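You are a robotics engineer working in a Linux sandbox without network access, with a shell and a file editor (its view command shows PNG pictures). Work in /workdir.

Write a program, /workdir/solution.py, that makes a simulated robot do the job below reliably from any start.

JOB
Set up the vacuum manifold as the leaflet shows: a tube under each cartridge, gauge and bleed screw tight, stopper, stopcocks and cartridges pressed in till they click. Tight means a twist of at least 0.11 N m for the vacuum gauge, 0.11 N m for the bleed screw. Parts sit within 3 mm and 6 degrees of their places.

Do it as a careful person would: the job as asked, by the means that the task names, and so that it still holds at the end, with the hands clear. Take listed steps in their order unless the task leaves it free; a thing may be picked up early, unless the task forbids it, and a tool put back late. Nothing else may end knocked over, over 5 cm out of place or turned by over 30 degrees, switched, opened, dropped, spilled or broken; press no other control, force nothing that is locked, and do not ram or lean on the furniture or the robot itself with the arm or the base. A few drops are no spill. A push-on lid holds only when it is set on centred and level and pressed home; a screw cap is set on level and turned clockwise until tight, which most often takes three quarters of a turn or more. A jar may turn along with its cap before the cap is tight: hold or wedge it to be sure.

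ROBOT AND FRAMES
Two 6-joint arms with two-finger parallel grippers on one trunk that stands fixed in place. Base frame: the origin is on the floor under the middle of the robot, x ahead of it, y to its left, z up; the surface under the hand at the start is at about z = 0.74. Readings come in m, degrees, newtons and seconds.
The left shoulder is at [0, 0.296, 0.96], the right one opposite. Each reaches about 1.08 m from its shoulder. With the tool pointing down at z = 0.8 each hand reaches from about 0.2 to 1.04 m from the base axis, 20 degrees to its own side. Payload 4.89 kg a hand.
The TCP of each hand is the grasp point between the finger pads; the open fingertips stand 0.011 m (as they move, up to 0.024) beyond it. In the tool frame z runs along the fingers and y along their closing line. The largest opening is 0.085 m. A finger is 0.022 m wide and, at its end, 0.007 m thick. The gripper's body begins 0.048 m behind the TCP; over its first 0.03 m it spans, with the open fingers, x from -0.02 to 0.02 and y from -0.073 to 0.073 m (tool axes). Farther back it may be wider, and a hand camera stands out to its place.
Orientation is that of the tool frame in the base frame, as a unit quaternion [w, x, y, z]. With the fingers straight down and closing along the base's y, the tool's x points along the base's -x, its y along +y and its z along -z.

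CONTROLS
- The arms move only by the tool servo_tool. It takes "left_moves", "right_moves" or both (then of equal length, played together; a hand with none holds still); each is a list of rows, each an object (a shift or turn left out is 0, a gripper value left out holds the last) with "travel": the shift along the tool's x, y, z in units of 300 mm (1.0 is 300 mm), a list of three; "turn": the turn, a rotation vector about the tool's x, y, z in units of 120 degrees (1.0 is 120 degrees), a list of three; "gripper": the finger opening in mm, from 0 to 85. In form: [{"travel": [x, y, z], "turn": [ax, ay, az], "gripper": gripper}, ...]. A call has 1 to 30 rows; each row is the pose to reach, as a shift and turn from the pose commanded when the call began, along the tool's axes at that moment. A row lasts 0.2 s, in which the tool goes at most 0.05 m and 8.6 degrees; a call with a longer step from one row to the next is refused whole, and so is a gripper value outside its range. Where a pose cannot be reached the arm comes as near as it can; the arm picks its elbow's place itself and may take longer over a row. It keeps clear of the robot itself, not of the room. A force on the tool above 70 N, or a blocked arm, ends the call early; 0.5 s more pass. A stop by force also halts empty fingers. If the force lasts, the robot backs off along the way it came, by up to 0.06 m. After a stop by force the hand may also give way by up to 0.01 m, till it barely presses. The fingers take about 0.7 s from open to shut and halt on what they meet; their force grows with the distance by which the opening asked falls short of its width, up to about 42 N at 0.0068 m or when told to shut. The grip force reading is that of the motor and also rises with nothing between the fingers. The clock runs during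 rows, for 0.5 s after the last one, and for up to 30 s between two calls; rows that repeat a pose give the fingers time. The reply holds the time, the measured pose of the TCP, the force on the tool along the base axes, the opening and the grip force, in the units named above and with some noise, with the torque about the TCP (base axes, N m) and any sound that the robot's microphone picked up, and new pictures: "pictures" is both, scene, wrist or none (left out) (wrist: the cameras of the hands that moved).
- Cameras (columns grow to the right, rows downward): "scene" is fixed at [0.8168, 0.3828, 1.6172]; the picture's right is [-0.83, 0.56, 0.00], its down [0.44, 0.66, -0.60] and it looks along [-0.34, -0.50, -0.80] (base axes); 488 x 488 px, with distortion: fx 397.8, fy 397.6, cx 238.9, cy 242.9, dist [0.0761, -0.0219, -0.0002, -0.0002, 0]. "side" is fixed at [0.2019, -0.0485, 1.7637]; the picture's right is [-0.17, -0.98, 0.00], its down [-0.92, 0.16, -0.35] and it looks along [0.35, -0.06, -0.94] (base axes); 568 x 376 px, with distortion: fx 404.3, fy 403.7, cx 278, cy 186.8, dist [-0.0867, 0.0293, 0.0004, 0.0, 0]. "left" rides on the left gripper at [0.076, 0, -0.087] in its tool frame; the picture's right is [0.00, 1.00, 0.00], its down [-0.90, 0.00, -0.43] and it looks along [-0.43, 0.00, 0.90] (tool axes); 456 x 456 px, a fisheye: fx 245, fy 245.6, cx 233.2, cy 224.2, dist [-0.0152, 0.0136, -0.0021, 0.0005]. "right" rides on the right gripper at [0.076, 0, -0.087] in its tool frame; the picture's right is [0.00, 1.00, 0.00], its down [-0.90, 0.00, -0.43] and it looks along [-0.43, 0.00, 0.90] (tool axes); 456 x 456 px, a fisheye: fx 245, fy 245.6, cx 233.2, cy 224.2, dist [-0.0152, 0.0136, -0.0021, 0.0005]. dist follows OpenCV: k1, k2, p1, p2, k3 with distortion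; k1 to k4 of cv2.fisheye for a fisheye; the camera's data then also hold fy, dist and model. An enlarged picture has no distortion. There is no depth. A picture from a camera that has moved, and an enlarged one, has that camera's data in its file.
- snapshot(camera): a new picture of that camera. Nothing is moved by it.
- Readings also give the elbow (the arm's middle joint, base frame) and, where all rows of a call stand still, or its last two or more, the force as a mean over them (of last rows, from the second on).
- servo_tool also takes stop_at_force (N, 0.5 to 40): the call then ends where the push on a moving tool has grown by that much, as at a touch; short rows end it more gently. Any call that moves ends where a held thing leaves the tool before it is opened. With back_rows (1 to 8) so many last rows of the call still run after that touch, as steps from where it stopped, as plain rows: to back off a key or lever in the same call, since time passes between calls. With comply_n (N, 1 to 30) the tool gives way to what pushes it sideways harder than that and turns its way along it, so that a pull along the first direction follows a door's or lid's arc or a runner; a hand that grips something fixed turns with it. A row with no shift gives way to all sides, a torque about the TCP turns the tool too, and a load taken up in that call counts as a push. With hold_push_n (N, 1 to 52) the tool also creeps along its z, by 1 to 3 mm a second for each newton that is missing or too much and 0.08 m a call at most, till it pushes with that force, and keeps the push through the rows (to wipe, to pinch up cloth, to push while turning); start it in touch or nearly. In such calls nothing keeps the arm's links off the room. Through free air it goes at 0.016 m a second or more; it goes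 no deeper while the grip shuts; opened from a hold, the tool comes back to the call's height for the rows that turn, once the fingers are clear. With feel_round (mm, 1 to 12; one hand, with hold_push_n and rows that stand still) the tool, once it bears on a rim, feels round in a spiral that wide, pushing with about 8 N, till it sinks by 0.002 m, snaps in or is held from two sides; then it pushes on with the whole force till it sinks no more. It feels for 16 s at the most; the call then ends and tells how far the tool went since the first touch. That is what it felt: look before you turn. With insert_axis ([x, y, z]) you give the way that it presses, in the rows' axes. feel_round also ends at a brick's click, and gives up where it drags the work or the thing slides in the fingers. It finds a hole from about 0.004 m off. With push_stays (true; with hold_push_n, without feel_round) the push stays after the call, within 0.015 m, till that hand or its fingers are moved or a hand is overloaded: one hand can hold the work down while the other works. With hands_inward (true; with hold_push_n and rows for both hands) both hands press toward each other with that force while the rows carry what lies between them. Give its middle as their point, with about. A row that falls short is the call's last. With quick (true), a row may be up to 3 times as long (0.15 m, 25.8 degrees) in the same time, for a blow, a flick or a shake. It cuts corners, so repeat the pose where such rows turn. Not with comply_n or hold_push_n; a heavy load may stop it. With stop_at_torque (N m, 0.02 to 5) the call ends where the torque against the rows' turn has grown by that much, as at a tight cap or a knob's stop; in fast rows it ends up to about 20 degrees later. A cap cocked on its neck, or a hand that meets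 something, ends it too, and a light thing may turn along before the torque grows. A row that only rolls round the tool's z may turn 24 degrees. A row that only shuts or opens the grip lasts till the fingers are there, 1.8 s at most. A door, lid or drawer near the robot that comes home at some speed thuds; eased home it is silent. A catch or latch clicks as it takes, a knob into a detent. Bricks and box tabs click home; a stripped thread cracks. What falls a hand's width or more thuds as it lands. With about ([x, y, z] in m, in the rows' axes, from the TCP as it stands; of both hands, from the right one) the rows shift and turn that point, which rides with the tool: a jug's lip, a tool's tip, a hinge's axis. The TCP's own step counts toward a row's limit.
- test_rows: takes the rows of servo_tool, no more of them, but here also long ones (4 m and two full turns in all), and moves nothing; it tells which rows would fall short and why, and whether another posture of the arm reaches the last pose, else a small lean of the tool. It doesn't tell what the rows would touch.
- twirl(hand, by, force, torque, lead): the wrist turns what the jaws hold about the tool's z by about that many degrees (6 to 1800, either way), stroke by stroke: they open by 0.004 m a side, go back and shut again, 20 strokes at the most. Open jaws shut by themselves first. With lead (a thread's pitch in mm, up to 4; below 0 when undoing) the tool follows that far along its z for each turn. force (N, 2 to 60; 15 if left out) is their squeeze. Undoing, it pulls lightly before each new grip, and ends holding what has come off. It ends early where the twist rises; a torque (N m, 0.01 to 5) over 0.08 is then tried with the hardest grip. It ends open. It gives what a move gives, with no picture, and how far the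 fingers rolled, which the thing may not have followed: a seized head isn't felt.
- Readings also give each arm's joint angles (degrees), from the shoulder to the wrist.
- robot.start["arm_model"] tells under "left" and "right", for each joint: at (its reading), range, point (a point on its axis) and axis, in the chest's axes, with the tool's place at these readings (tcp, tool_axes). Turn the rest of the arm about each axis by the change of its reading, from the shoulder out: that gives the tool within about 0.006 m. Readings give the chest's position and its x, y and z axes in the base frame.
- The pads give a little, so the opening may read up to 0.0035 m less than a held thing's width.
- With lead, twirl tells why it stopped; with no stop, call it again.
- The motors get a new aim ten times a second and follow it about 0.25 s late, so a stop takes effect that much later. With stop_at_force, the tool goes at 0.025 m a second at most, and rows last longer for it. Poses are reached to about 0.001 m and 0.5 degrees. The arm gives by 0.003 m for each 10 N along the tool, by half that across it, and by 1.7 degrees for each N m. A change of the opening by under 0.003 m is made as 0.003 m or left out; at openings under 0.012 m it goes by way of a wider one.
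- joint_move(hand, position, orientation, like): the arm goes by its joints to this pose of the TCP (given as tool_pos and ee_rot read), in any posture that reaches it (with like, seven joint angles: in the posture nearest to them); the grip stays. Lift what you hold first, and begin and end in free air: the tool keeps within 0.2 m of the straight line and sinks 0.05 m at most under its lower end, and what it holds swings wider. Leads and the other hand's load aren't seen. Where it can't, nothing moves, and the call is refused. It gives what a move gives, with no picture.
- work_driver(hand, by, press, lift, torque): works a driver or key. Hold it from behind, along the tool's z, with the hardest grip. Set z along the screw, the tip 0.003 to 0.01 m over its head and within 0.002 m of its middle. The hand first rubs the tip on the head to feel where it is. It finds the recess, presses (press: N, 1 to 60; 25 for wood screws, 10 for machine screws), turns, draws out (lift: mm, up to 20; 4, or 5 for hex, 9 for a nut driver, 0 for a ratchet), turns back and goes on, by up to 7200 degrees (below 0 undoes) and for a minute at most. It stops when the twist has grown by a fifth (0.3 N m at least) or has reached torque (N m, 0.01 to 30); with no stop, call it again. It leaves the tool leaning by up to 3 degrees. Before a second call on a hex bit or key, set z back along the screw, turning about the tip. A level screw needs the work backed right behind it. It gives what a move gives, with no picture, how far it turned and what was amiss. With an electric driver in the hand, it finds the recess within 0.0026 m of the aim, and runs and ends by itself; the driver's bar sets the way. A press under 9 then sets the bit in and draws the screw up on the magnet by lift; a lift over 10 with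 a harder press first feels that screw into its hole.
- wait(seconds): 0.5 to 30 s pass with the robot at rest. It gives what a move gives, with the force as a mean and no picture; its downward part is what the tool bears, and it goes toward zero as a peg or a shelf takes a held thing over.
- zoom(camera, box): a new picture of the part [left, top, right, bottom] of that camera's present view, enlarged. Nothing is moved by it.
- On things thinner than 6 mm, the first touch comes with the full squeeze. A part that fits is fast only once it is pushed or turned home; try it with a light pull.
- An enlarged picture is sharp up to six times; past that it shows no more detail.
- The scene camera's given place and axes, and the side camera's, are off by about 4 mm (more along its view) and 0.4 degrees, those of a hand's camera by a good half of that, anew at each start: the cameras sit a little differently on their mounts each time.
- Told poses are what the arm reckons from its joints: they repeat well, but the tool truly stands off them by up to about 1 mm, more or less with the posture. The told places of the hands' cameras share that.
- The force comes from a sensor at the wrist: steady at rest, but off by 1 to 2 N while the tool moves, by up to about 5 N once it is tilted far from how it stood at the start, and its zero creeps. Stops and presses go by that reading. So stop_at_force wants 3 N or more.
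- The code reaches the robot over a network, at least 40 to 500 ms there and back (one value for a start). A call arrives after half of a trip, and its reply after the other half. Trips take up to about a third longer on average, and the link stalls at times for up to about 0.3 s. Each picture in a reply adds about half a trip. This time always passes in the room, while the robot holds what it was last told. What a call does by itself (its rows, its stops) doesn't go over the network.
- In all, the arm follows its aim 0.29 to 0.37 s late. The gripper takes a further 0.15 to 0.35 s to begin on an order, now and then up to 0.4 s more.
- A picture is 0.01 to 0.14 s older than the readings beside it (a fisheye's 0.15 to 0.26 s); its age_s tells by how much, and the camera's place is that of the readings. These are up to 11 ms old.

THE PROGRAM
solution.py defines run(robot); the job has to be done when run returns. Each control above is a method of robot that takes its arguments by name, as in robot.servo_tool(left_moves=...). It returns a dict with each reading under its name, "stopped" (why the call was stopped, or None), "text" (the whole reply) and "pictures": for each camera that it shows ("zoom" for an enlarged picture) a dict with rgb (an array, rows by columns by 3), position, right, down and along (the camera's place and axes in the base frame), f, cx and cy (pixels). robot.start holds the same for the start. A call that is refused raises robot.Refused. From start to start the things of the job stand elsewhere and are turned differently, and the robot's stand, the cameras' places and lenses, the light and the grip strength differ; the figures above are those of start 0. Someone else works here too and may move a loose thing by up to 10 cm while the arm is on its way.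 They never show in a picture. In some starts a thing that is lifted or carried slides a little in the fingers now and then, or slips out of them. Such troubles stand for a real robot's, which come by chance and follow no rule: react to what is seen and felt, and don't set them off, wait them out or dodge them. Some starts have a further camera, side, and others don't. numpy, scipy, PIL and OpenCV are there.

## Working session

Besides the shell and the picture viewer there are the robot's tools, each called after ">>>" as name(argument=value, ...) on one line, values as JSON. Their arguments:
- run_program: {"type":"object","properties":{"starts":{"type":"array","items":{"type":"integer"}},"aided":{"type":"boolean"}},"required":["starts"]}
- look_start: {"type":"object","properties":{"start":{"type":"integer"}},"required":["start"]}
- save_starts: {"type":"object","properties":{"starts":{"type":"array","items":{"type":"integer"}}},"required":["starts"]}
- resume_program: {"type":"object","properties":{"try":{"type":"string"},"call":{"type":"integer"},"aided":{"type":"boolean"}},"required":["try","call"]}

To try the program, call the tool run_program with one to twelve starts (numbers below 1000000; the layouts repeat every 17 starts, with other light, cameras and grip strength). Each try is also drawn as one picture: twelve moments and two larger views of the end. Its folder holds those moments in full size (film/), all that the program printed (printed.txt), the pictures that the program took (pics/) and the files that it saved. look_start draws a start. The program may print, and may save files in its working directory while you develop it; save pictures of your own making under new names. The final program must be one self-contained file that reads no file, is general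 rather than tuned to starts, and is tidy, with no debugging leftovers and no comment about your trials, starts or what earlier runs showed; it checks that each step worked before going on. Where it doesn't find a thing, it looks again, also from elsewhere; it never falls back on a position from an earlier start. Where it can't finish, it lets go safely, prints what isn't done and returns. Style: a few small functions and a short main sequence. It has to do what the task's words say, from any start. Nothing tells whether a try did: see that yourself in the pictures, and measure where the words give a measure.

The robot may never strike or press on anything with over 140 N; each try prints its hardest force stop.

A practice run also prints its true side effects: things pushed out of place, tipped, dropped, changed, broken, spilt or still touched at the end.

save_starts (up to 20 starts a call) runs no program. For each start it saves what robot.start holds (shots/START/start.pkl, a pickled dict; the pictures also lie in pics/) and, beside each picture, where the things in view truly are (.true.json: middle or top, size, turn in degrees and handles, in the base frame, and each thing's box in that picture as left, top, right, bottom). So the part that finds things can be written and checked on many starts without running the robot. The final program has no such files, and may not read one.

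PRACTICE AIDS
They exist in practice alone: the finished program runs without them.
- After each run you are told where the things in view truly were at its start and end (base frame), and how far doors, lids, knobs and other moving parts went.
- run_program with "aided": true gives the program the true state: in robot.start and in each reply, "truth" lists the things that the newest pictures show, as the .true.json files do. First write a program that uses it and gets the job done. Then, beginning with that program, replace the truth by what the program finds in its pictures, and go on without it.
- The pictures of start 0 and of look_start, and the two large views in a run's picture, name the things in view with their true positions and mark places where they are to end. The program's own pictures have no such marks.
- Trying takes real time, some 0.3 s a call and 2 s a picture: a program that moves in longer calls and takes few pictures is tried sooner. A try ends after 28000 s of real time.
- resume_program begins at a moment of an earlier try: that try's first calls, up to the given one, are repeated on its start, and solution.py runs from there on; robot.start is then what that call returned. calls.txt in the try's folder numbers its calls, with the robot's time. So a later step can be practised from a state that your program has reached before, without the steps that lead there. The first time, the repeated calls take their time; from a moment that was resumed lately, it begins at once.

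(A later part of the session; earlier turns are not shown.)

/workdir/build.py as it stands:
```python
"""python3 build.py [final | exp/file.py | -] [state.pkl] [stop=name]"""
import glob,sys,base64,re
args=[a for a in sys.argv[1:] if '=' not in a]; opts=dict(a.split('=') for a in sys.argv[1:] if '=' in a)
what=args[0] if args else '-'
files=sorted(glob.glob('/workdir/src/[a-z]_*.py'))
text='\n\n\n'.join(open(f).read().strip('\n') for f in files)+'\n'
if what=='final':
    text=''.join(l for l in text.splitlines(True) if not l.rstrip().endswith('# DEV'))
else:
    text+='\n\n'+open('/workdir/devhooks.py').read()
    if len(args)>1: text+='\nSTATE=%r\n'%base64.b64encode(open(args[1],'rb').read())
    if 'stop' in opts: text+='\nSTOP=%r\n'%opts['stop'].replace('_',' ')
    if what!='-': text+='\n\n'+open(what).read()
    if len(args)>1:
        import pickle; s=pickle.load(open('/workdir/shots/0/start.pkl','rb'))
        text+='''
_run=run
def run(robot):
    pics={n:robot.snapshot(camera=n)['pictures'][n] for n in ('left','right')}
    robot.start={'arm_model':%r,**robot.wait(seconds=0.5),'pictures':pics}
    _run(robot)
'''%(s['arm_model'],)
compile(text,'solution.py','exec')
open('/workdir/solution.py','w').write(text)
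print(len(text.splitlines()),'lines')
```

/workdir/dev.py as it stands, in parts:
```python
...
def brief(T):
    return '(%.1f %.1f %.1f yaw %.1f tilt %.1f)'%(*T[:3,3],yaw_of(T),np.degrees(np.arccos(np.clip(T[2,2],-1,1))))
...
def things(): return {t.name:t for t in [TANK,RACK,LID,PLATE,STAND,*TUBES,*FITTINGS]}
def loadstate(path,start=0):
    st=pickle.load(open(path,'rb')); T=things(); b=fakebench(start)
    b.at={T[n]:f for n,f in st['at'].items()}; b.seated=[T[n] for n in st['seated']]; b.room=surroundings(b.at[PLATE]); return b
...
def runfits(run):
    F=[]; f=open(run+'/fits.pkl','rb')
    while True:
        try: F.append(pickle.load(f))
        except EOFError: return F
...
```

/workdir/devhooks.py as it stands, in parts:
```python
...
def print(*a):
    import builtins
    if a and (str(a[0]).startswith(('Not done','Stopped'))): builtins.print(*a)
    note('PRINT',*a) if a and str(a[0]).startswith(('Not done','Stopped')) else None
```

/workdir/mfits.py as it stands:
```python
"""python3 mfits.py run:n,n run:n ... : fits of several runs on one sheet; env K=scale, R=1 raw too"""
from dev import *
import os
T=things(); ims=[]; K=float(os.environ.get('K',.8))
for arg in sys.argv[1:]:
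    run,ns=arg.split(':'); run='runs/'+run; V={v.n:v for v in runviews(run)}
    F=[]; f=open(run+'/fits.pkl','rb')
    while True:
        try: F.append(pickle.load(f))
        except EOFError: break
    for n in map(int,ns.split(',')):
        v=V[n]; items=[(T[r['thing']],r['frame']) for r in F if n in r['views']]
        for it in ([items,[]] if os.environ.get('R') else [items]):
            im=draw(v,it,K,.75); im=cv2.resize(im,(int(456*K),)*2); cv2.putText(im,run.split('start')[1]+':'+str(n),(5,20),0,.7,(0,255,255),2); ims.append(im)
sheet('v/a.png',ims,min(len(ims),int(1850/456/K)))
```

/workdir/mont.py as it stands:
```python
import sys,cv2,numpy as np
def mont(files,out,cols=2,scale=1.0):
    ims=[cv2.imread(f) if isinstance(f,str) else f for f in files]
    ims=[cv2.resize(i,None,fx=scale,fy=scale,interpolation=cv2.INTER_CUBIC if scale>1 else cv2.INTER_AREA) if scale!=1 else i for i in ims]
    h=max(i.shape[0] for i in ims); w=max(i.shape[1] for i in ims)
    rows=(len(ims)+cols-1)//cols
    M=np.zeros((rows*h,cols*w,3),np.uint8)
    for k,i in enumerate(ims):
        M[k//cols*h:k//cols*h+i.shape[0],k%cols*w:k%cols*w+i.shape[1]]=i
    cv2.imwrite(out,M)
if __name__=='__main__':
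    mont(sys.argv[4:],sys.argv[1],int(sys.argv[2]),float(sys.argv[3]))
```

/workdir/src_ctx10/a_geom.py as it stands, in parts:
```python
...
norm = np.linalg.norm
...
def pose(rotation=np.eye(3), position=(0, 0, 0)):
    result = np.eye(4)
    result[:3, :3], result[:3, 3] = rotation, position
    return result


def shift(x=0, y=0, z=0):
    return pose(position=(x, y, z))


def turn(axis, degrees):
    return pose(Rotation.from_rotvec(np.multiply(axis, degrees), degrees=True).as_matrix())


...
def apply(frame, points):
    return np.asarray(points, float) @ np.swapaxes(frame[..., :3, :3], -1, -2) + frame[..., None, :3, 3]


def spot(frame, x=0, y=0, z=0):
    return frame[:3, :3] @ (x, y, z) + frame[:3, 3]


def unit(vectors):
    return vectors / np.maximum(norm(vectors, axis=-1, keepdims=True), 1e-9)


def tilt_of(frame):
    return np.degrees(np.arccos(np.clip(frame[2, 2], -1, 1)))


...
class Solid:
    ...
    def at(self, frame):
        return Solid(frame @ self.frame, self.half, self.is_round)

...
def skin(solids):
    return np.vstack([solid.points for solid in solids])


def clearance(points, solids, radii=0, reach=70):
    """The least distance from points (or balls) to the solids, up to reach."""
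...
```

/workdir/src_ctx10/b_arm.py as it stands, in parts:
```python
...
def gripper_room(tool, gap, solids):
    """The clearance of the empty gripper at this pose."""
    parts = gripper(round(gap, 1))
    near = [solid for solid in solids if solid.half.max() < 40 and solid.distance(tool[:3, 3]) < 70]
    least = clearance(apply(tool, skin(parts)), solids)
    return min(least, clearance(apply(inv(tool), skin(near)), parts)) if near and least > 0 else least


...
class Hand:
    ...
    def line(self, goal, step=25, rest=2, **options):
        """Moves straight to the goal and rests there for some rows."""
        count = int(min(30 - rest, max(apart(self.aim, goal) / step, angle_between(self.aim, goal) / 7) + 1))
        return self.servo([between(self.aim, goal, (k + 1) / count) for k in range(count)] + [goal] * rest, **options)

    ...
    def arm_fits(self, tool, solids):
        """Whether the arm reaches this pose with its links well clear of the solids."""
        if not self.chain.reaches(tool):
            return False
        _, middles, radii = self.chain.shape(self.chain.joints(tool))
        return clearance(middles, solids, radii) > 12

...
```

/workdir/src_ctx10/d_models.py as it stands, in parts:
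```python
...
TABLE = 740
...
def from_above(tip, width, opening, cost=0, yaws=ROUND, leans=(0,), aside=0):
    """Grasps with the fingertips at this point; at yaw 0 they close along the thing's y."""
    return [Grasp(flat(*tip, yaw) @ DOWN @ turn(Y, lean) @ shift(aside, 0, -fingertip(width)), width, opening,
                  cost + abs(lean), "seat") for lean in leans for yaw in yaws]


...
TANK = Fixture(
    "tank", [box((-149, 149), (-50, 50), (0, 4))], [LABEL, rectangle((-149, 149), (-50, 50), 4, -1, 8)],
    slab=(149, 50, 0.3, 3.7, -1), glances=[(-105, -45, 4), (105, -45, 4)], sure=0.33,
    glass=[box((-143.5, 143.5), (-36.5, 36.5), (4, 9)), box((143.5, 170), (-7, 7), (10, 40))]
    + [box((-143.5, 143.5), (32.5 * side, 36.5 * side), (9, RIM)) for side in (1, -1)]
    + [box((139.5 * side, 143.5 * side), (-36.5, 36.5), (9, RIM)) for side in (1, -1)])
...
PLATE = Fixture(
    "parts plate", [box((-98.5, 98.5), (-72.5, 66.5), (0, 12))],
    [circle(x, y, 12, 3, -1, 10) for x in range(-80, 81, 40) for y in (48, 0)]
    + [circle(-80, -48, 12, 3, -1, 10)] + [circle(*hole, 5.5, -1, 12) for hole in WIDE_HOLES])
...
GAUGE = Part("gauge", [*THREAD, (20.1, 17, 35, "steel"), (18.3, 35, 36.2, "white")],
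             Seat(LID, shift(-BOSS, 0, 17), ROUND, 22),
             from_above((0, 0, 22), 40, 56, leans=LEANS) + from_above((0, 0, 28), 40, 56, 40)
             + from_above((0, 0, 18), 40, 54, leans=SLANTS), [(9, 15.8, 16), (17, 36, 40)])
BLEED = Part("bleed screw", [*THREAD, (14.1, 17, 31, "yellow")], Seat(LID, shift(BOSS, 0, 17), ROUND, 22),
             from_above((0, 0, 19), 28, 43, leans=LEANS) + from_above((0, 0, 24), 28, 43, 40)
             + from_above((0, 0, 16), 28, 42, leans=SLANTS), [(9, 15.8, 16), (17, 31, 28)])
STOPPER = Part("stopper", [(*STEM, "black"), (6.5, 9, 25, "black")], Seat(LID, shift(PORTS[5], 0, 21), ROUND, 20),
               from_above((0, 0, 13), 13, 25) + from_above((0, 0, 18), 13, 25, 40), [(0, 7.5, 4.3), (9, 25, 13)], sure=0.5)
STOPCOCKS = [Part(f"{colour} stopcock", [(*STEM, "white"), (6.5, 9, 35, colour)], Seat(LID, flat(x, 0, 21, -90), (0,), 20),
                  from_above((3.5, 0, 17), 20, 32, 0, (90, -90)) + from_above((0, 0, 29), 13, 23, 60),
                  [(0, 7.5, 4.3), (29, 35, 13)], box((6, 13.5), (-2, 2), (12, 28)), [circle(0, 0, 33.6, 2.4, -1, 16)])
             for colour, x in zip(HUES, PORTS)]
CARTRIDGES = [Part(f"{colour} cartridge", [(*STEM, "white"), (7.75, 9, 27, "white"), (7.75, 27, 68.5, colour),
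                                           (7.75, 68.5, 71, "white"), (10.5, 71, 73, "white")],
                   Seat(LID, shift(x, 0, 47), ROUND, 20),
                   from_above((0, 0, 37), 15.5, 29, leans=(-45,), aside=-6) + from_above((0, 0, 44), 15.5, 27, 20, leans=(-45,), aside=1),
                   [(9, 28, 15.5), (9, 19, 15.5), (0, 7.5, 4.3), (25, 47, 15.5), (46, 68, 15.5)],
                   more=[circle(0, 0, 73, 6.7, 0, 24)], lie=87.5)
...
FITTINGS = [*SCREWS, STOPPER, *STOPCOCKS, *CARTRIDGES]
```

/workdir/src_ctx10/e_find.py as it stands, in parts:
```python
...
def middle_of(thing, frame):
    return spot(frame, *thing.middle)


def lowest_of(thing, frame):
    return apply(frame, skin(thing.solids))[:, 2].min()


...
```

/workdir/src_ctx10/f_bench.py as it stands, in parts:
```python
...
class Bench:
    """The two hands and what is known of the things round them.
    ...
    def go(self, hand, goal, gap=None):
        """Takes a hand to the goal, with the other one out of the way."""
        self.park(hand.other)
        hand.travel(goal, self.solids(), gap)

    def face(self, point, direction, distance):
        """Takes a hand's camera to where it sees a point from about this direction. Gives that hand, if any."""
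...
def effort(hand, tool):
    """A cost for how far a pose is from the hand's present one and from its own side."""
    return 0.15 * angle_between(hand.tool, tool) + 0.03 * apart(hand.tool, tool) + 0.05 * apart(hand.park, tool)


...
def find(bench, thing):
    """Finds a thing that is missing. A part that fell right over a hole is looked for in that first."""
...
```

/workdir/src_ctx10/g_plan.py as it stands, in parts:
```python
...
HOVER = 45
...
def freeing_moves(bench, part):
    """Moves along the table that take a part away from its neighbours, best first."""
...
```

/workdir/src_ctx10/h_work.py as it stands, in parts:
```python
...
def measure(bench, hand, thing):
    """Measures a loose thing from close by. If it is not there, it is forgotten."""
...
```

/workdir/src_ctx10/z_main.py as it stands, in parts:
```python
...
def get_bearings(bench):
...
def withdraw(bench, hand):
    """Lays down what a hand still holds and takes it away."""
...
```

```bash
cd /workdir && N=1 ./lg 033_start71 "===== yellow stopcock" 70 190; cat t_tmp.py | head -50
```

```text
## ===== yellow stopcock call 345 t 1025.10
## plan yellow stopcock right pass w 4.30 less 0 room 3.29 (798.7 -398.2 767.2 -131.0 168.0)
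## measure yellow stopcock 0.68 4 (796.9 -403.7 748.3 -41.7 90.0) was (799.8 -403.7 746.5 -41.0 90.0)
## plan yellow stopcock right pass w 4.30 less 0 room 3.39 (795.9 -398.1 769.0 -131.7 168.0)
## TROUBLE the fingers did not close on the yellow stopcock
## plan yellow stopcock right pass w 4.30 less 0 room 3.80 (797.7 -398.8 767.5 47.9 168.0)
## measure yellow stopcock 0.73 4 (798.1 -403.5 746.4 -42.7 89.9) was (798.6 -404.3 746.8 -42.0 90.0)
## plan yellow stopcock right pass w 4.30 less 0 room 2.85 (797.3 -397.9 767.1 47.3 168.0)
## TROUBLE the yellow stopcock slipped from the fingers
## measure yellow stopcock 0.78 4 (665.7 -193.4 747.0 90.2 88.1) was (664.8 -193.8 746.4 90.4 90.1)
## plan purple cartridge right pass w 15.50 less 0 room 12.57 (604.2 -230.8 764.1 -173.4 176.9)
## plan purple cartridge right pass w 15.50 less 0 room 12.57 (604.2 -230.8 764.1 -173.4 176.9)
## measure purple cartridge 0.56 43 (540.1 -192.2 746.8 -6.5 87.3) was (584.2 -233.1 745.8 6.9 86.9)
## plan purple cartridge right pass w 15.50 less 0 room 10.71 (559.1 -194.1 766.5 174.5 177.3)
## measure purple cartridge 0.61 4 (540.1 -192.1 748.1 -5.2 87.5) was (540.1 -192.2 746.8 -6.5 87.3)
## plan purple cartridge right pass w 15.50 less 0 room 11.33 (556.2 -193.7 767.6 174.6 177.5)
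## measure yellow stopcock 0.78 4 (665.6 -193.3 748.2 90.2 88.1) was (665.7 -193.4 747.0 90.2 88.1)
## measure yellow stopcock 0.80 4 (665.7 -193.5 746.9 90.4 88.1) was (665.6 -193.3 748.2 90.2 88.1)
## measure yellow stopcock 0.74 4 (665.6 -193.6 746.6 90.1 88.1) was (665.7 -193.5 746.9 90.4 88.1)
## push yellow stopcock right (691.5 -221.6 776.1 45.0 140.0) [-25. 43.3 0. ]
## measure yellow stopcock 0.79 4 (665.9 -192.1 746.8 89.5 88.5) was (666.2 -191.3 747.6 90.4 85.0)
## measure yellow stopcock 0.75 4 (666.4 -192.0 747.3 89.6 91.8) was (665.9 -192.1 746.8 89.5 88.5)
## measure yellow stopcock 0.71 4 (665.8 -192.0 746.6 89.6 91.8) was (666.4 -192.0 747.3 89.6 91.8)
## push yellow stopcock right (696.8 -225.4 775.0 75.0 140.0) [-25. 43.3 0. ]
## TROUBLE no grasp reaches the yellow stopcock
## measure yellow stopcock 0.78 4 (665.6 -192.1 746.7 89.8 88.7) was (665.7 -191.5 747.1 93.3 84.2)
## measure yellow stopcock 0.78 4 (665.5 -191.8 746.7 90.0 88.7) was (665.6 -192.1 746.7 89.8 88.7)
## measure yellow stopcock 0.80 4 (665.7 -192.0 747.3 90.0 88.7) was (665.5 -191.8 746.7 90.0 88.7)
## measure yellow stopcock 0.75 4 (665.4 -191.7 746.5 90.1 88.7) was (665.7 -192.0 747.3 90.0 88.7)
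## measure yellow stopcock 0.72 4 (665.6 -191.9 747.2 90.2 88.7) was (665.4 -191.7 746.5 90.1 88.7)
## measure yellow stopcock 0.70 4 (665.5 -191.6 746.6 90.2 88.7) was (665.6 -191.9 747.2 90.2 88.7)
## measure yellow stopcock 0.77 4 (665.6 -191.7 745.9 90.0 88.7) was (665.5 -191.6 746.6 90.2 88.7)
## measure yellow stopcock 0.63 4 (665.6 -191.9 747.2 90.6 88.7) was (665.6 -191.7 745.9 90.0 88.7)
## TROUBLE no grasp reaches the yellow stopcock
## measure yellow stopcock 0.79 4 (665.4 -191.9 747.0 89.9 88.7) was (665.6 -191.9 747.2 90.6 88.7)
## measure yellow stopcock 0.76 4 (665.5 -192.1 746.0 90.1 88.7) was (665.4 -191.9 747.0 89.9 88.7)
## measure yellow stopcock 0.79 4 (665.6 -192.0 746.5 89.9 88.7) was (665.5 -192.1 746.0 90.1 88.7)
## measure yellow stopcock 0.77 4 (665.4 -191.9 746.5 89.8 88.7) was (665.6 -192.0 746.5 89.9 88.7)
## measure yellow stopcock 0.79 4 (665.5 -191.8 746.0 90.0 88.7) was (665.4 -191.9 746.5 89.8 88.7)
## measure yellow stopcock 0.75 4 (665.4 -191.8 746.5 89.8 88.7) was (665.5 -191.8 746.0 90.0 88.7)
## measure yellow stopcock 0.69 4 (665.7 -191.9 746.7 90.3 88.7) was (665.4 -191.8 746.5 89.8 88.7)
## measure yellow stopcock 0.78 4 (665.6 -192.0 746.3 89.9 88.7) was (665.7 -191.9 746.7 90.3 88.7)
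## TROUBLE no grasp reaches the yellow stopcock
## measure yellow stopcock 0.79 4 (665.7 -192.0 746.5 89.9 88.7) was (665.6 -192.0 746.3 89.9 88.7)
## measure yellow stopcock 0.74 4 (665.6 -192.0 747.4 90.2 88.7) was (665.7 -192.0 746.5 89.9 88.7)
## measure yellow stopcock 0.72 4 (665.5 -191.9 746.5 89.8 88.7) was (665.6 -192.0 747.4 90.2 88.7)
## measure yellow stopcock 0.79 4 (665.5 -192.1 747.8 90.0 88.7) was (665.5 -191.9 746.5 89.8 88.7)
## measure yellow stopcock 0.78 4 (665.4 -192.1 748.0 90.0 88.7) was (665.5 -192.1 747.8 90.0 88.7)
## measure yellow stopcock 0.77 4 (665.4 -191.8 746.4 90.2 88.7) was (665.4 -192.1 748.0 90.0 88.7)
## measure yellow stopcock 0.77 4 (665.6 -191.8 745.8 90.0 88.7) was (665.4 -191.8 746.4 90.2 88.7)
## measure yellow stopcock 0.80 4 (665.7 -192.1 747.1 90.0 88.7) was (665.6 -191.8 745.8 90.0 88.7)
## TROUBLE no grasp reaches the yellow stopcock
## measure yellow stopcock 0.72 4 (665.6 -192.0 750.1 89.8 88.7) was (665.7 -192.1 747.1 90.0 88.7)
## push yellow stopcock right (701.8 -221.5 773.8 75.0 160.0) [-25. 43.3 0. ]
## measure yellow stopcock 0.78 4 (665.7 -192.5 747.9 91.7 87.9) was (664.8 -192.1 746.5 92.0 90.1)
## measure yellow stopcock 0.80 4 (665.5 -192.4 746.2 91.8 87.9) was (665.7 -192.5 747.9 91.7 87.9)
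## measure yellow stopcock 0.74 4 (665.5 -192.4 747.1 91.8 87.9) was (665.5 -192.4 746.2 91.8 87.9)
## measure yellow stopcock 0.75 4 (665.5 -192.2 746.9 91.9 87.9) was (665.5 -192.4 747.1 91.8 87.9)
## measure yellow stopcock 0.80 4 (665.6 -192.3 746.7 91.8 87.9) was (665.5 -192.2 746.9 91.9 87.9)
## measure yellow stopcock 0.79 4 (665.3 -192.3 746.3 91.8 87.9) was (665.6 -192.3 746.7 91.8 87.9)
## TROUBLE no grasp reaches the yellow stopcock
## measure yellow stopcock 0.75 4 (665.6 -192.3 746.6 92.0 87.9) was (665.3 -192.3 746.3 91.8 87.9)
## measure yellow stopcock 0.79 4 (665.3 -192.2 746.0 91.9 87.9) was (665.6 -192.3 746.6 92.0 87.9)
## measure yellow stopcock 0.78 4 (665.5 -192.3 745.8 91.8 87.9) was (665.3 -192.2 746.0 91.9 87.9)
## measure yellow stopcock 0.79 4 (665.3 -192.3 746.3 91.9 87.9) was (665.5 -192.3 745.8 91.8 87.9)
## measure yellow stopcock 0.77 4 (665.2 -192.2 746.1 91.9 87.9) was (665.3 -192.3 746.3 91.9 87.9)
## measure yellow stopcock 0.82 4 (665.7 -192.6 747.4 91.8 87.9) was (665.2 -192.2 746.1 91.9 87.9)
## measure yellow stopcock 0.80 4 (665.5 -192.6 747.1 91.8 87.9) was (665.7 -192.6 747.4 91.8 87.9)
## measure yellow stopcock 0.81 4 (665.6 -192.6 747.3 91.8 87.9) was (665.5 -192.6 747.1 91.8 87.9)
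## TROUBLE no grasp reaches the yellow stopcock
from dev import *
# the close tank model on a tank that had been moved, and the tube credit on true and false fits
V={v.n:v for v in runviews('runs/032_start60')}; F=[r for r in runfits('runs/032_start60') if r['thing']=='tank']
for r in F:
    views=[V[n] for n in r['views']]
    print(r['views'],max(fit(views,TANK_NEAR,r['frame']@flat(0,y,0,w),(9,9,.7,0,0,20),(6,4,2.5,1.5,.8,.5))[1] for y in (0,3,-3) for w in (0,1,-1)),[round(fit(views,TANK_NEAR,g,(9,9,.7,0,0,20),(6,4,2.5,1.5,.8,.5))[1],2) for g in along_row(r['frame'])[1:]])
for run in ('runs/032_start70','runs/028_start18','runs/032_start46'):
    V={v.n:v for v in runviews(run)}
    print([round(float(credit([V[n] for n in r['views']],TUBES[0],r['frame'],1,[])),2) for r in runfits(run) if r['thing'].startswith('tube') and len(r['views'])==2])
```

```bash
cd /workdir && ls exp | tail -30; cat > exp/drag.py <<'EOF'
def run(robot):
    bench = Bench(robot)
    get_bearings(bench)
    k=0
    for part in [STOPCOCKS[0], CARTRIDGES[0], STOPPER, BLEED, GAUGE, STOPCOCKS[1], CARTRIDGES[1], STOPCOCKS[2], CARTRIDGES[2], STOPCOCKS[3], CARTRIDGES[3]]:
      try:
        if part not in bench.at: continue
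        if lowest_of(part, bench.at[part]) > TABLE + 3 and lowest_of(part, bench.at[part]) < TABLE + 9: continue
        looker = bench.face(middle_of(part, bench.at[part]), -Z, 170)
        measure(bench, looker, part)
        frame = bench.at[part]
        if abs(lowest_of(part, frame) - TABLE) > 2.5: continue
        k+=1
        axis = unit(frame[:3, 2] * (1, 1, 0) + (1e-3,0,0))
        solids = bench.solids(without=part)
        points = apply(frame, skin(part.solids)); middle = middle_of(part, frame)
        angle = (0, 90, 45)[k % 3]; lean=(0,20,40,20)[k%4]
        moves=[spot(turn(Z, a), *axis) * 40 for a in (angle, angle + 180, -angle, 180-angle)]
        move = max(moves, key=lambda m: clearance(points + np.linspace(m/4, m, 6)[:, None], solids[1:]))
        top = spot(frame, z=(part.sections[-1][1]+part.sections[-1][2])/2) if part in (STOPPER,BLEED,*STOPCOCKS) else middle.copy()
        top[2] = points[norm((points-top)[:, :2], axis=1) < 14, 2].max() - 3
        pokes = from_above(top, 0, 0, leans=(lean,), aside=11 if lean else 0)
        options=sorted(((effort(h,p.pose)+30*abs(p.pose[:3,1]@unit(move)),h,p.pose) for p in pokes for h in bench.hands if h.arm_fits(p.pose,solids) and h.arm_fits(p.pose@shift(z=-HOVER),solids) and all(gripper_room(shift(*move*s)@p.pose,0,solids)>2 for s in (0,.5,1))),key=lambda o:o[0])
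        if not options: continue
        _,hand,tool=options[0]
        bench.go(hand, tool @ shift(z=-HOVER), 0)
        r1=hand.line(tool, step=3, stop_at_force=8); f1=hand.force.copy()
        r2=hand.line(shift(*move) @ tool, step=4, stop_at_force=12); f2=hand.force.copy(); gone=(hand.tool-tool)[:3,3]
        bench.lost[part] = shift(*(hand.tool - tool)[:2, 3]) @ bench.at.pop(part)
        hand.line(hand.aim @ shift(z=-HOVER), step=10)
        find(bench, part)
        import builtins
        d=middle_of(part,bench.at[part])-middle
        builtins.print(part.name,'tilt %.0f'%tilt_of(frame),'angle',angle,'lean',lean,'stop',bool(r1['stopped']),bool(r2['stopped']),f1.round(),f2.round(),'hand %.0f'%norm(gone[:2]),'part along %.0f across %.0f'%(d@unit(move),d@np.cross(Z,unit(move))))
      except Trouble as t:
        import builtins; builtins.print(part.name,t)
    for hand in bench.hands: withdraw(bench, hand)
EOF
python3 build.py exp/drag.py
```

```text
cart.py
e1.py
e2.py
e3.py
e4.py
e5.py
e6.py
e7.py
e8.py
lib0.py
skip.py
2008 lines
```

>>> run_program(starts=[3,5,8,10], aided=true)

```text
start 3: the program ran to its end; ended at 491 s after 151 calls; force stops 0; side effects: none; picture: runs/034_start3/film.png
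truly, at the start (base frame, m): manifold tank middle [0.709, -0.042, 0.788], turned -88.0 degrees; collection rack middle [0.816, -0.02, 0.778], turned -88.0 degrees; manifold lid middle [0.593, -0.04, 0.755], turned -90.0 degrees; collection tube middle [0.655, 0.208, 0.781], turned -98.0 degrees; collection tube middle [0.692, 0.203, 0.781], turned -98.0 degrees; collection tube middle [0.73, 0.197, 0.781], turned -98.0 degrees; collection tube middle [0.768, 0.192, 0.781], turned -98.0 degrees; collection tube middle [0.805, 0.186, 0.781], turned -98.0 degrees; red stopcock middle [0.889, -0.085, 0.745], turned -26.0 degrees; red cartridge middle [0.564, -0.268, 0.749], turned -111.0 degrees; yellow stopcock middle [0.789, -0.418, 0.745], turned -42.0 degrees; yellow cartridge middle [0.81, -0.208, 0.749], turned 148.0 degrees; green stopcock middle [0.468, -0.253, 0.745], turned 108.0 degrees; green cartridge middle [0.858, -0.349, 0.749], turned 21.0 degrees; blue stopcock middle [0.856, -0.283, 0.745], turned -29.0 degrees; blue cartridge middle [0.517, -0.059, 0.749], turned -131.0 degrees
truly, at the end (base frame, m): manifold tank middle [0.709, -0.042, 0.788], turned -88.0 degrees; collection rack middle [0.816, -0.02, 0.778], turned -88.0 degrees; manifold lid middle [0.593, -0.04, 0.755], turned -90.0 degrees; collection tube middle [0.655, 0.208, 0.781], turned -98.0 degrees; collection tube middle [0.692, 0.203, 0.781], turned -98.0 degrees; collection tube middle [0.73, 0.197, 0.781], turned -98.0 degrees; collection tube middle [0.768, 0.192, 0.781], turned -98.0 degrees; collection tube middle [0.805, 0.186, 0.781], turned -98.0 degrees; red stopcock middle [0.888, -0.083, 0.745], turned -26.0 degrees; red cartridge middle [0.564, -0.268, 0.749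], turned -111.0 degrees; yellow stopcock middle [0.793, -0.414, 0.745], turned -46.0 degrees; yellow cartridge middle [0.815, -0.2, 0.749], turned 62.0 degrees; green stopcock middle [0.468, -0.253, 0.745], turned 108.0 degrees; green cartridge middle [0.853, -0.347, 0.749], turned 18.0 degrees; blue stopcock middle [0.856, -0.283, 0.745], turned -29.0 degrees; blue cartridge middle [0.513, -0.056, 0.749], turned 144.0 degrees
red stopcock tilt 90 angle 90 lean 20 stop False True [-3. -1.  5.] [-0. -1. -0.] hand 5 part along -0 across 2
red cartridge tilt 83 angle 45 lean 40 stop False False [-2. -1.  1.] [-1. -0.  1.] hand 40 part along -1 across -0
stopper tilt 90 angle 0 lean 20 stop False False [-1. -1.  4.] [-0. -0.  1.] hand 40 part along 13 across 1
gauge tilt 0 angle 45 lean 20 stop True True [ 0. -0.  1.] [-1. -0.  1.] hand 19 part along 15 across 0
yellow stopcock tilt 90 angle 0 lean 40 stop False False [1. 1. 4.] [0. 0. 0.] hand 40 part along -5 across 1
yellow cartridge tilt 87 angle 90 lean 20 stop False False [-2.  1.  6.] [-1. -0.  0.] hand 40 part along 8 across -1
green stopcock tilt 90 angle 45 lean 0 stop True False [1. 0. 1.] [ 0. -0.  0.] hand 40 part along 1 across -1
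green cartridge tilt 88 angle 0 lean 20 stop False False [-1.  2.  4.] [-0. -1.  0.] hand 40 part along 3 across 4
blue cartridge tilt 87 angle 45 lean 20 stop False False [-2. -2.  8.] [-0. -0.  0.] hand 40 part along 2 across -3

start 5: the program ran to its end; ended at 535 s after 135 calls; force stops 0; side effects: none; picture: runs/034_start5/film.png
truly, at the start (base frame, m): manifold tank middle [0.611, -0.04, 0.788], turned -91.0 degrees; collection rack middle [0.819, -0.006, 0.778], turned 42.0 degrees; manifold lid middle [0.423, 0.082, 0.755], turned -82.0 degrees; collection tube middle [0.661, 0.168, 0.781], turned -66.0 degrees; collection tube middle [0.696, 0.184, 0.781], turned -66.0 degrees; collection tube middle [0.731, 0.199, 0.781], turned -66.0 degrees; collection tube middle [0.765, 0.215, 0.781], turned -66.0 degrees; collection tube middle [0.8, 0.23, 0.781], turned -66.0 degrees; red stopcock middle [0.432, -0.158, 0.745], turned -142.0 degrees; red cartridge middle [0.46, -0.233, 0.749], turned 117.0 degrees; yellow stopcock middle [0.699, -0.43, 0.745], turned 32.0 degrees; yellow cartridge middle [0.558, -0.453, 0.749], turned 16.0 degrees; green stopcock middle [0.333, -0.244, 0.745], turned 114.0 degrees; green cartridge middle [0.501, -0.345, 0.749], turned -92.0 degrees; blue stopcock middle [0.476, -0.149, 0.745], turned 163.0 degrees; blue cartridge middle [0.464, -0.413, 0.749], turned -177.0 degrees
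truly, at the end (base frame, m): manifold tank middle [0.611, -0.04, 0.788], turned -91.0 degrees; collection rack middle [0.819, -0.006, 0.778], turned 42.0 degrees; manifold lid middle [0.423, 0.082, 0.755], turned -82.0 degrees; collection tube middle [0.661, 0.168, 0.781], turned -66.0 degrees; collection tube middle [0.696, 0.184, 0.781], turned -66.0 degrees; collection tube middle [0.731, 0.199, 0.781], turned -66.0 degrees; collection tube middle [0.765, 0.215, 0.781], turned -66.0 degrees; collection tube middle [0.8, 0.23, 0.781], turned -66.0 degrees; red stopcock middle [0.432, -0.158, 0.745], turned -141.0 degrees; red cartridge middle [0.458, -0.234, 0.749], turned -166.0 degrees; yellow stopcock middle [0.697, -0.429, 0.745], turned 40.0 degrees; yellow cartridge middle [0.558, -0.454, 0.749], turned -62.0 degrees; green stopcock middle [0.333, -0.244, 0.745], turned 114.0 degrees; green cartridge middle [0.492, -0.338, 0.749], turned -178.0 degrees; blue stopcock middle [0.473, -0.153, 0.745], turned 165.0 degrees; blue cartridge middle [0.464, -0.419, 0.749], turned -92.0 degrees
red stopcock tilt 90 angle 90 lean 20 stop False False [-0.  2.  3.] [ 0.  0. -1.] hand 40 part along 2 across 1
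red cartridge tilt 88 angle 45 lean 40 stop False False [-1.  0.  3.] [-1.  0. -1.] hand 40 part along 2 across 1
bleed screw tilt 0 angle 90 lean 0 stop True True [-1. -0.  1.] [-0. -2.  3.] hand 8 part along 11 across 0
gauge the gauge is not where it was
yellow stopcock tilt 90 angle 45 lean 20 stop True False [0. 1. 1.] [ 0.  0. -0.] hand 40 part along 1 across -2
yellow cartridge tilt 86 angle 0 lean 40 stop False False [0. 1. 1.] [-0.  0. -0.] hand 39 part along -1 across -2
green stopcock tilt 90 angle 90 lean 20 stop False False [ 0. -0.  3.] [ 0.  0. -0.] hand 40 part along -2 across -1
green cartridge tilt 88 angle 45 lean 0 stop False False [-0.  0.  4.] [ 0. -0. -1.] hand 40 part along 11 across 0
blue stopcock tilt 90 angle 0 lean 20 stop False False [1. 2. 5.] [ 0.  0. -0.] hand 40 part along 6 across -2
blue cartridge tilt 87 angle 90 lean 40 stop False False [1. 0. 2.] [ 1.  1. -0.] hand 40 part along 6 across 0

start 8: the program ran to its end; ended at 445 s after 134 calls; force stops 0; side effects: none; picture: runs/034_start8/film.png
truly, at the start (base frame, m): manifold tank middle [0.715, -0.05, 0.788], turned -90.0 degrees; collection rack middle [0.822, -0.013, 0.778], turned -90.0 degrees; manifold lid middle [0.49, 0.026, 0.755], turned -16.0 degrees; collection tube middle [0.659, 0.182, 0.781], turned -85.0 degrees; collection tube middle [0.697, 0.185, 0.781], turned -85.0 degrees; collection tube middle [0.734, 0.188, 0.781], turned -85.0 degrees; collection tube middle [0.772, 0.191, 0.781], turned -85.0 degrees; collection tube middle [0.81, 0.195, 0.781], turned -85.0 degrees; red stopcock middle [0.924, 0.008, 0.745], turned 176.0 degrees; red cartridge middle [0.697, -0.457, 0.749], turned 129.0 degrees; yellow stopcock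 middle [0.438, -0.313, 0.745], turned 146.0 degrees; yellow cartridge middle [0.846, -0.346, 0.749], turned -89.0 degrees; green stopcock middle [0.609, -0.431, 0.745], turned 34.0 degrees; green cartridge middle [0.942, -0.103, 0.749], turned -20.0 degrees; blue stopcock middle [0.613, -0.297, 0.745], turned -124.0 degrees; blue cartridge middle [0.552, -0.305, 0.749], turned -59.0 degrees
truly, at the end (base frame, m): manifold tank middle [0.715, -0.05, 0.788], turned -90.0 degrees; collection rack middle [0.822, -0.013, 0.778], turned -90.0 degrees; manifold lid middle [0.49, 0.026, 0.755], turned -16.0 degrees; collection tube middle [0.659, 0.182, 0.781], turned -85.0 degrees; collection tube middle [0.697, 0.185, 0.781], turned -85.0 degrees; collection tube middle [0.734, 0.188, 0.781], turned -85.0 degrees; collection tube middle [0.772, 0.191, 0.781], turned -85.0 degrees; collection tube middle [0.81, 0.195, 0.781], turned -85.0 degrees; red stopcock middle [0.921, 0.008, 0.745], turned 177.0 degrees; red cartridge middle [0.706, -0.461, 0.749], turned -68.0 degrees; yellow stopcock middle [0.434, -0.316, 0.745], turned 147.0 degrees; yellow cartridge middle [0.846, -0.346, 0.749], turned -89.0 degrees; green stopcock middle [0.609, -0.431, 0.745], turned 34.0 degrees; green cartridge middle [0.942, -0.103, 0.749], turned -20.0 degrees; blue stopcock middle [0.613, -0.297, 0.745], turned -124.0 degrees; blue cartridge middle [0.553, -0.303, 0.749], turned 18.0 degrees
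red stopcock tilt 90 angle 90 lean 20 stop False False [-1. -1.  2.] [1. 1. 2.] hand 10 part along -2 across 1
red cartridge tilt 87 angle 45 lean 40 stop False False [-3.  1.  3.] [-2.  1. -1.] hand 39 part along 7 across -2
stopper tilt 90 angle 0 lean 20 stop False False [-1.  1.  2.] [-1.  0. -2.] hand 40 part along -0 across -1
bleed screw tilt 0 angle 90 lean 0 stop True True [-0. -1.  0.] [0. 1. 2.] hand 9 part along 13 across 1
gauge tilt 89 angle 45 lean 20 stop False False [-1.  1.  2.] [-1.  1. -0.] hand 40 part along 36 across -19
yellow stopcock tilt 90 angle 0 lean 40 stop True False [0. 0. 2.] [0. 1. 0.] hand 40 part along 5 across -3
blue stopcock tilt 90 angle 90 lean 40 stop True False [-2. -3.  2.] [1. 1. 0.] hand 40 part along 1 across -2
blue cartridge tilt 88 angle 45 lean 20 stop False True [-1.  1.  6.] [ 0. -2.  3.] hand 8 part along -1 across 1

start 10: the program ran to its end; ended at 484 s after 146 calls; force stops 0; side effects: none; picture: runs/034_start10/film.png
truly, at the start (base frame, m): manifold tank middle [0.715, -0.05, 0.788], turned -90.0 degrees; collection rack middle [0.83, -0.03, 0.778], turned -90.0 degrees; manifold lid middle [0.486, -0.12, 0.755], turned 3.0 degrees; collection tube middle [0.537, 0.165, 0.781], turned -89.0 degrees; collection tube middle [0.575, 0.165, 0.781], turned -89.0 degrees; collection tube middle [0.613, 0.166, 0.781], turned -89.0 degrees; collection tube middle [0.651, 0.166, 0.781], turned -89.0 degrees; collection tube middle [0.689, 0.167, 0.781], turned -89.0 degrees; red stopcock middle [0.825, -0.201, 0.745], turned 65.0 degrees; red cartridge middle [0.733, -0.404, 0.749], turned 2.0 degrees; yellow stopcock middle [0.507, -0.233, 0.745], turned 44.0 degrees; yellow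 cartridge middle [0.549, -0.29, 0.749], turned -12.0 degrees; green stopcock middle [0.857, -0.338, 0.745], turned 101.0 degrees; green cartridge middle [0.501, -0.365, 0.749], turned 109.0 degrees; blue stopcock middle [0.889, -0.096, 0.745], turned 92.0 degrees; blue cartridge middle [0.826, -0.416, 0.749], turned 177.0 degrees
truly, at the end (base frame, m): manifold tank middle [0.715, -0.05, 0.788], turned -90.0 degrees; collection rack middle [0.808, 0.025, 0.778], turned -87.0 degrees; manifold lid middle [0.486, -0.12, 0.755], turned 3.0 degrees; collection tube middle [0.537, 0.165, 0.781], turned -89.0 degrees; collection tube middle [0.575, 0.165, 0.781], turned -89.0 degrees; collection tube middle [0.613, 0.166, 0.781], turned -89.0 degrees; collection tube middle [0.651, 0.166, 0.781], turned -89.0 degrees; collection tube middle [0.689, 0.167, 0.781], turned -89.0 degrees; red stopcock middle [0.825, -0.201, 0.745], turned 65.0 degrees; red cartridge middle [0.735, -0.408, 0.749], turned -83.0 degrees; yellow stopcock middle [0.506, -0.233, 0.745], turned 43.0 degrees; yellow cartridge middle [0.548, -0.293, 0.749], turned -93.0 degrees; green stopcock middle [0.857, -0.338, 0.745], turned 101.0 degrees; green cartridge middle [0.506, -0.383, 0.749], turned 165.0 degrees; blue stopcock middle [0.889, -0.096, 0.745], turned 92.0 degrees; blue cartridge middle [0.825, -0.421, 0.749], turned -99.0 degrees
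red stopcock tilt 90 angle 90 lean 20 stop False False [-1. -1.  5.] [-1. -0.  1.] hand 40 part along 1 across 1
red cartridge tilt 88 angle 45 lean 40 stop False False [-2. -0.  3.] [-1.  0. -2.] hand 40 part along 5 across -2
stopper tilt 90 angle 0 lean 20 stop False False [-0.  1.  3.] [-0. -0. -1.] hand 40 part along 22 across 1
bleed screw tilt 0 angle 90 lean 0 stop True True [0. 1. 1.] [1. 0. 3.] hand 4 part along -0 across -1
gauge tilt 0 angle 45 lean 20 stop True True [-0.  0.  0.] [-1.  0.  0.] hand 20 part along 15 across -1
yellow stopcock tilt 90 angle 0 lean 40 stop True False [-1.  0. -0.] [-0. -0. -1.] hand 40 part along -1 across -1
yellow cartridge tilt 87 angle 90 lean 20 stop False False [-1. -0.  4.] [-0.  0. -2.] hand 40 part along 4 across 0
green cartridge tilt 87 angle 0 lean 20 stop False True [-0.  1.  3.] [ 0. -0. -1.] hand 37 part along 19 across -0
blue stopcock tilt 90 angle 90 lean 40 stop False False [-0.  2.  6.] [ 1.  1. -0.] hand 40 part along -0 across 0
blue cartridge tilt 87 angle 45 lean 20 stop False False [ 1. -0.  3.] [ 0.  0. -1.] hand 40 part along 5 across 3
```

```bash
cd /workdir && cp -r src src_ctx11 && cat > t_tmp.py <<'EOF'
from dev import *
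b=loadstate('runs/033_start71/state_yellow_stopcock.pkl',71)
F=[r for r in runfits('runs/033_start71') if r['thing']=='yellow stopcock']
P=things()['yellow stopcock']
for r in F[2:6]: print(r['views'],brief(r['frame']),r['frame'][:3,:3].round(2).tolist())
b.at[P]=F[4]['frame']
print('tank',brief(b.at[TANK]),'plate',brief(b.at[PLATE]))
for t,f in b.at.items():
    if t not in b.seated and t in FITTINGS: print(t.name,middle_of(t,f).round())
pickle.dump({t.name:f for t,f in b.at.items()},open('v/s71.pkl','wb'))
t=time.time(); print(freeing_moves(b,P)); print(time.time()-t)
EOF
python3 t_tmp.py; K=0.7 python3 mfits.py 033_start71:$(grep -B3 "measure yellow stopcock 0.78 4 (665.7 -193.4" runs/033_start71/log.txt | grep zoom | head -1 | cut -d' ' -f1); grep -l "## push" runs/0[23]*/log.txt | while read f; do echo $f; grep -A14 "## push" $f | grep "^##" | cut -c1-150 | head -6; done | head -70
```

```text
[374, 376] (665.7 -193.4 747.0 yaw 90.2 tilt 88.1) [[-0.0, -0.03, 1.0], [1.0, 0.05, 0.01], [-0.05, 1.0, 0.03]]
[396, 398] (665.6 -193.3 748.2 yaw 90.2 tilt 88.1) [[-0.0, -0.03, 1.0], [1.0, 0.05, 0.01], [-0.05, 1.0, 0.03]]
[400, 402] (665.7 -193.5 746.9 yaw 90.4 tilt 88.1) [[-0.01, -0.03, 1.0], [1.0, 0.05, 0.01], [-0.05, 1.0, 0.03]]
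[404, 406] (665.6 -193.6 746.6 yaw 90.1 tilt 88.1) [[-0.0, -0.03, 1.0], [1.0, 0.05, 0.0], [-0.05, 1.0, 0.03]]
tank (709.4 -32.5 740.7 yaw -88.3 tilt 0.0) plate (733.8 -305.1 740.0 yaw 0.1 tilt 0.0)
yellow stopcock [ 683. -193.  747.]
blue stopcock [ 857. -281.  746.]
green cartridge [ 859. -350.  750.]
yellow cartridge [ 812. -208.  749.]
purple stopcock [902.  47. 747.]
red cartridge [ 563. -269.  748.]
purple cartridge [ 623. -228.  749.]
green stopcock [ 471. -256.  747.]
blue cartridge [517. -58. 748.]
[array([-50.,   0.,   0.]), array([-48.3 ,  12.94,   0.  ]), array([-50.,   0.,   0.]), array([-48.3 ,  12.94,   0.  ]), array([-43.3,  25. ,   0. ]), array([-50.,   0.,   0.]), array([-43.3,  25. ,   0. ]), array([-35.36,  35.36,   0.  ]), array([-35.36,  35.36,   0.  ]), array([  6.47, -24.15,   0.  ]), array([ -0., -25.,   0.]), array([-48.3 ,  12.94,   0.  ]), array([-25. ,  43.3,   0. ]), array([-43.3,  25. ,   0. ])]
0.5212039947509766
runs/025_start0/log.txt
## push 6.91 [ -3.48  -0.62 -17.8 ] 0 0
## ===== yellow cartridge call 628 t 1404.50
## plan yellow cartridge right pass w 15.50 room 17.56 (814.6 -115.7 767.8 yaw -107.4 tilt 167.6)
## measure yellow cartridge 0.63 0.63 0.64 0.60 (804.4 -140.5 748.1 yaw 73.3 tilt 87.4) was (806.8 -140.5 747.4 yaw 73.3 tilt 87.4)
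## plan yellow cartridge right pass w 15.50 room 18.89 (812.2 -115.7 768.5 yaw -107.4 tilt 167.6)
runs/029_start37/log.txt
## push blue stopcock right (841.2 -264.1 771.1 yaw -15.0 tilt 160.0) [12.94 48.3   0.  ]
##   sight blue stopcock 0.74 (868.4 -171.7 746.4 yaw 160.6 tilt 89.9)
##   sight yellow cartridge 0.73 (791.7 -149.9 747.2 yaw -17.3 tilt 87.8)
##   sight green cartridge 0.67 (846.2 -315.2 747.5 yaw -71.2 tilt 87.4)
##   sight purple stopcock 0.58 (883.2 49.5 746.5 yaw 80.2 tilt 90.1)
##   sight purple stopcock 0.50 (635.4 -230.2 739.3 yaw -159.7 tilt 19.0)
runs/030_start23/log.txt
## push yellow stopcock right (667.5 -488.4 768.9 yaw -135.0 tilt 140.0) [-12.94  48.3    0.  ]
##   sight yellow stopcock 0.84 (639.8 -439.0 746.6 yaw 161.9 tilt 89.9)
##   sight red cartridge 0.78 (532.9 -401.5 747.1 yaw 61.8 tilt 87.5)
##   sight blue stopcock 0.74 (694.0 -432.8 746.5 yaw 45.4 tilt 89.9)
##   sight yellow cartridge 0.71 (728.3 -389.2 747.6 yaw -3.3 tilt 87.2)
##   sight purple cartridge 0.68 (740.1 -410.2 747.6 yaw -26.4 tilt 87.2)
runs/030_start25/log.txt
## push stopper right (683.8 -210.0 775.2 yaw 75.0 tilt 140.0) [-35.36  35.36   0.  ]
##   sight blue cartridge 0.71 (571.0 -336.0 747.9 yaw 120.8 tilt 87.7)
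##   sight blue stopcock 0.71 (629.2 -304.9 746.8 yaw -125.1 tilt 90.0)
##   sight yellow cartridge 0.70 (846.5 -381.4 747.0 yaw 91.4 tilt 87.2)
##   sight purple cartridge 0.67 (566.0 -92.9 746.8 yaw -95.9 tilt 87.6)
##   sight green stopcock 0.55 (934.1 -91.8 741.0 yaw -64.9 tilt 47.0)
runs/030_start34/log.txt
## push purple stopcock right (696.4 -232.8 769.5 yaw 60.0 tilt 140.0) [-21.65  12.5    0.  ]
##   sight blue cartridge 0.81 (697.8 -193.9 747.8 yaw -41.1 tilt 87.3)
##   sight purple stopcock 0.73 (667.8 -225.1 746.3 yaw 22.6 tilt 90.0)
##   sight green cartridge 0.69 (494.4 -233.8 745.5 yaw 9.4 tilt 86.6)
##   sight purple cartridge 0.58 (706.1 -206.4 812.9 yaw -180.0 tilt 177.5)
##   sight yellow cartridge 0.49 (787.7 -128.6 787.1 yaw -120.0 tilt 119.4)
runs/030_start36/log.txt
## push stopper right (789.9 -438.8 767.3 yaw 90.0 tilt 180.0) [-50.   0.   0.]
##   sight red cartridge 0.77 (746.4 -488.9 747.0 yaw 171.5 tilt 87.6)
##   sight purple stopcock 0.74 (715.0 -446.6 746.4 yaw 40.4 tilt 89.9)
##   sight blue stopcock 0.73 (622.8 -560.5 746.7 yaw 151.4 tilt 90.1)
##   sight green stopcock 0.71 (785.4 -462.0 746.6 yaw -20.2 tilt 90.0)
##   sight stopper 0.63 (726.0 -445.6 740.0 yaw 0.0 tilt 0.1)
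runs/031_start42/log.txt
## push purple stopcock right (648.3 -503.9 769.6 yaw -45.0 tilt 140.0) [ 0. 50.  0.]
##   sight purple stopcock 0.79 (669.7 -412.5 746.2 yaw -21.4 tilt 89.9)
##   sight yellow cartridge 0.73 (850.7 -383.7 745.6 yaw 90.3 tilt 88.1)
##   sight blue cartridge 0.73 (574.3 -335.4 747.3 yaw 121.1 tilt 87.8)
##   sight purple stopcock 0.45 (571.7 -139.0 735.5 yaw -176.9 tilt 36.2)
##   sight purple cartridge 0.42 (669.3 -418.2 741.2 yaw -105.7 tilt 23.8)
runs/032_start40/log.txt
## push yellow stopcock right (649.9 -490.6 769.8 yaw -45.0 tilt 140.0) [ 0. 50.  0.]
##   sight yellow stopcock 0.82 (648.7 -439.9 746.8 yaw 133.1 tilt 90.0)
##   sight blue stopcock 0.77 (695.9 -433.3 746.4 yaw 45.4 tilt 90.0)
##   sight purple cartridge 0.77 (742.1 -410.8 747.9 yaw -26.8 tilt 87.2)
##   sight yellow cartridge 0.71 (730.3 -389.4 746.5 yaw -3.9 tilt 88.0)
##   sight red cartridge 0.70 (534.5 -401.8 746.7 yaw 62.8 tilt 87.7)
runs/032_start59/log.txt
## push purple stopcock right (647.4 -503.2 771.0 yaw -45.0 tilt 140.0) [ 0. 50.  0.]
##   sight yellow cartridge 0.77 (847.4 -383.3 747.4 yaw 91.4 tilt 87.3)
##   sight blue cartridge 0.71 (572.0 -336.4 747.2 yaw 121.5 tilt 87.8)
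##   sight purple stopcock 0.70 (685.3 -430.5 746.6 yaw -45.3 tilt 90.0)
##   sight purple cartridge 0.45 (661.0 -452.4 740.0 yaw 44.4 tilt 23.5)
##   sight purple cartridge 0.25 (589.0 -107.8 741.1 yaw -74.4 tilt 48.7)
runs/033_start71/log.txt
## push yellow stopcock right (691.5 -221.6 776.1 yaw 45.0 tilt 140.0) [-25.   43.3   0. ]
##   sight yellow stopcock 0.86 (666.2 -191.3 747.6 yaw 90.4 tilt 85.0)
##   sight blue stopcock 0.75 (862.8 -265.6 746.5 yaw -30.3 tilt 90.0)
##   sight yellow cartridge 0.74 (779.9 -187.6 747.1 yaw -32.1 tilt 87.8)
##   sight red cartridge 0.73 (549.7 -301.8 746.0 yaw 69.1 tilt 86.9)
##   sight blue cartridge 0.68 (491.2 -85.0 746.3 yaw 49.5 tilt 87.4)
runs/033_start87/log.txt
```

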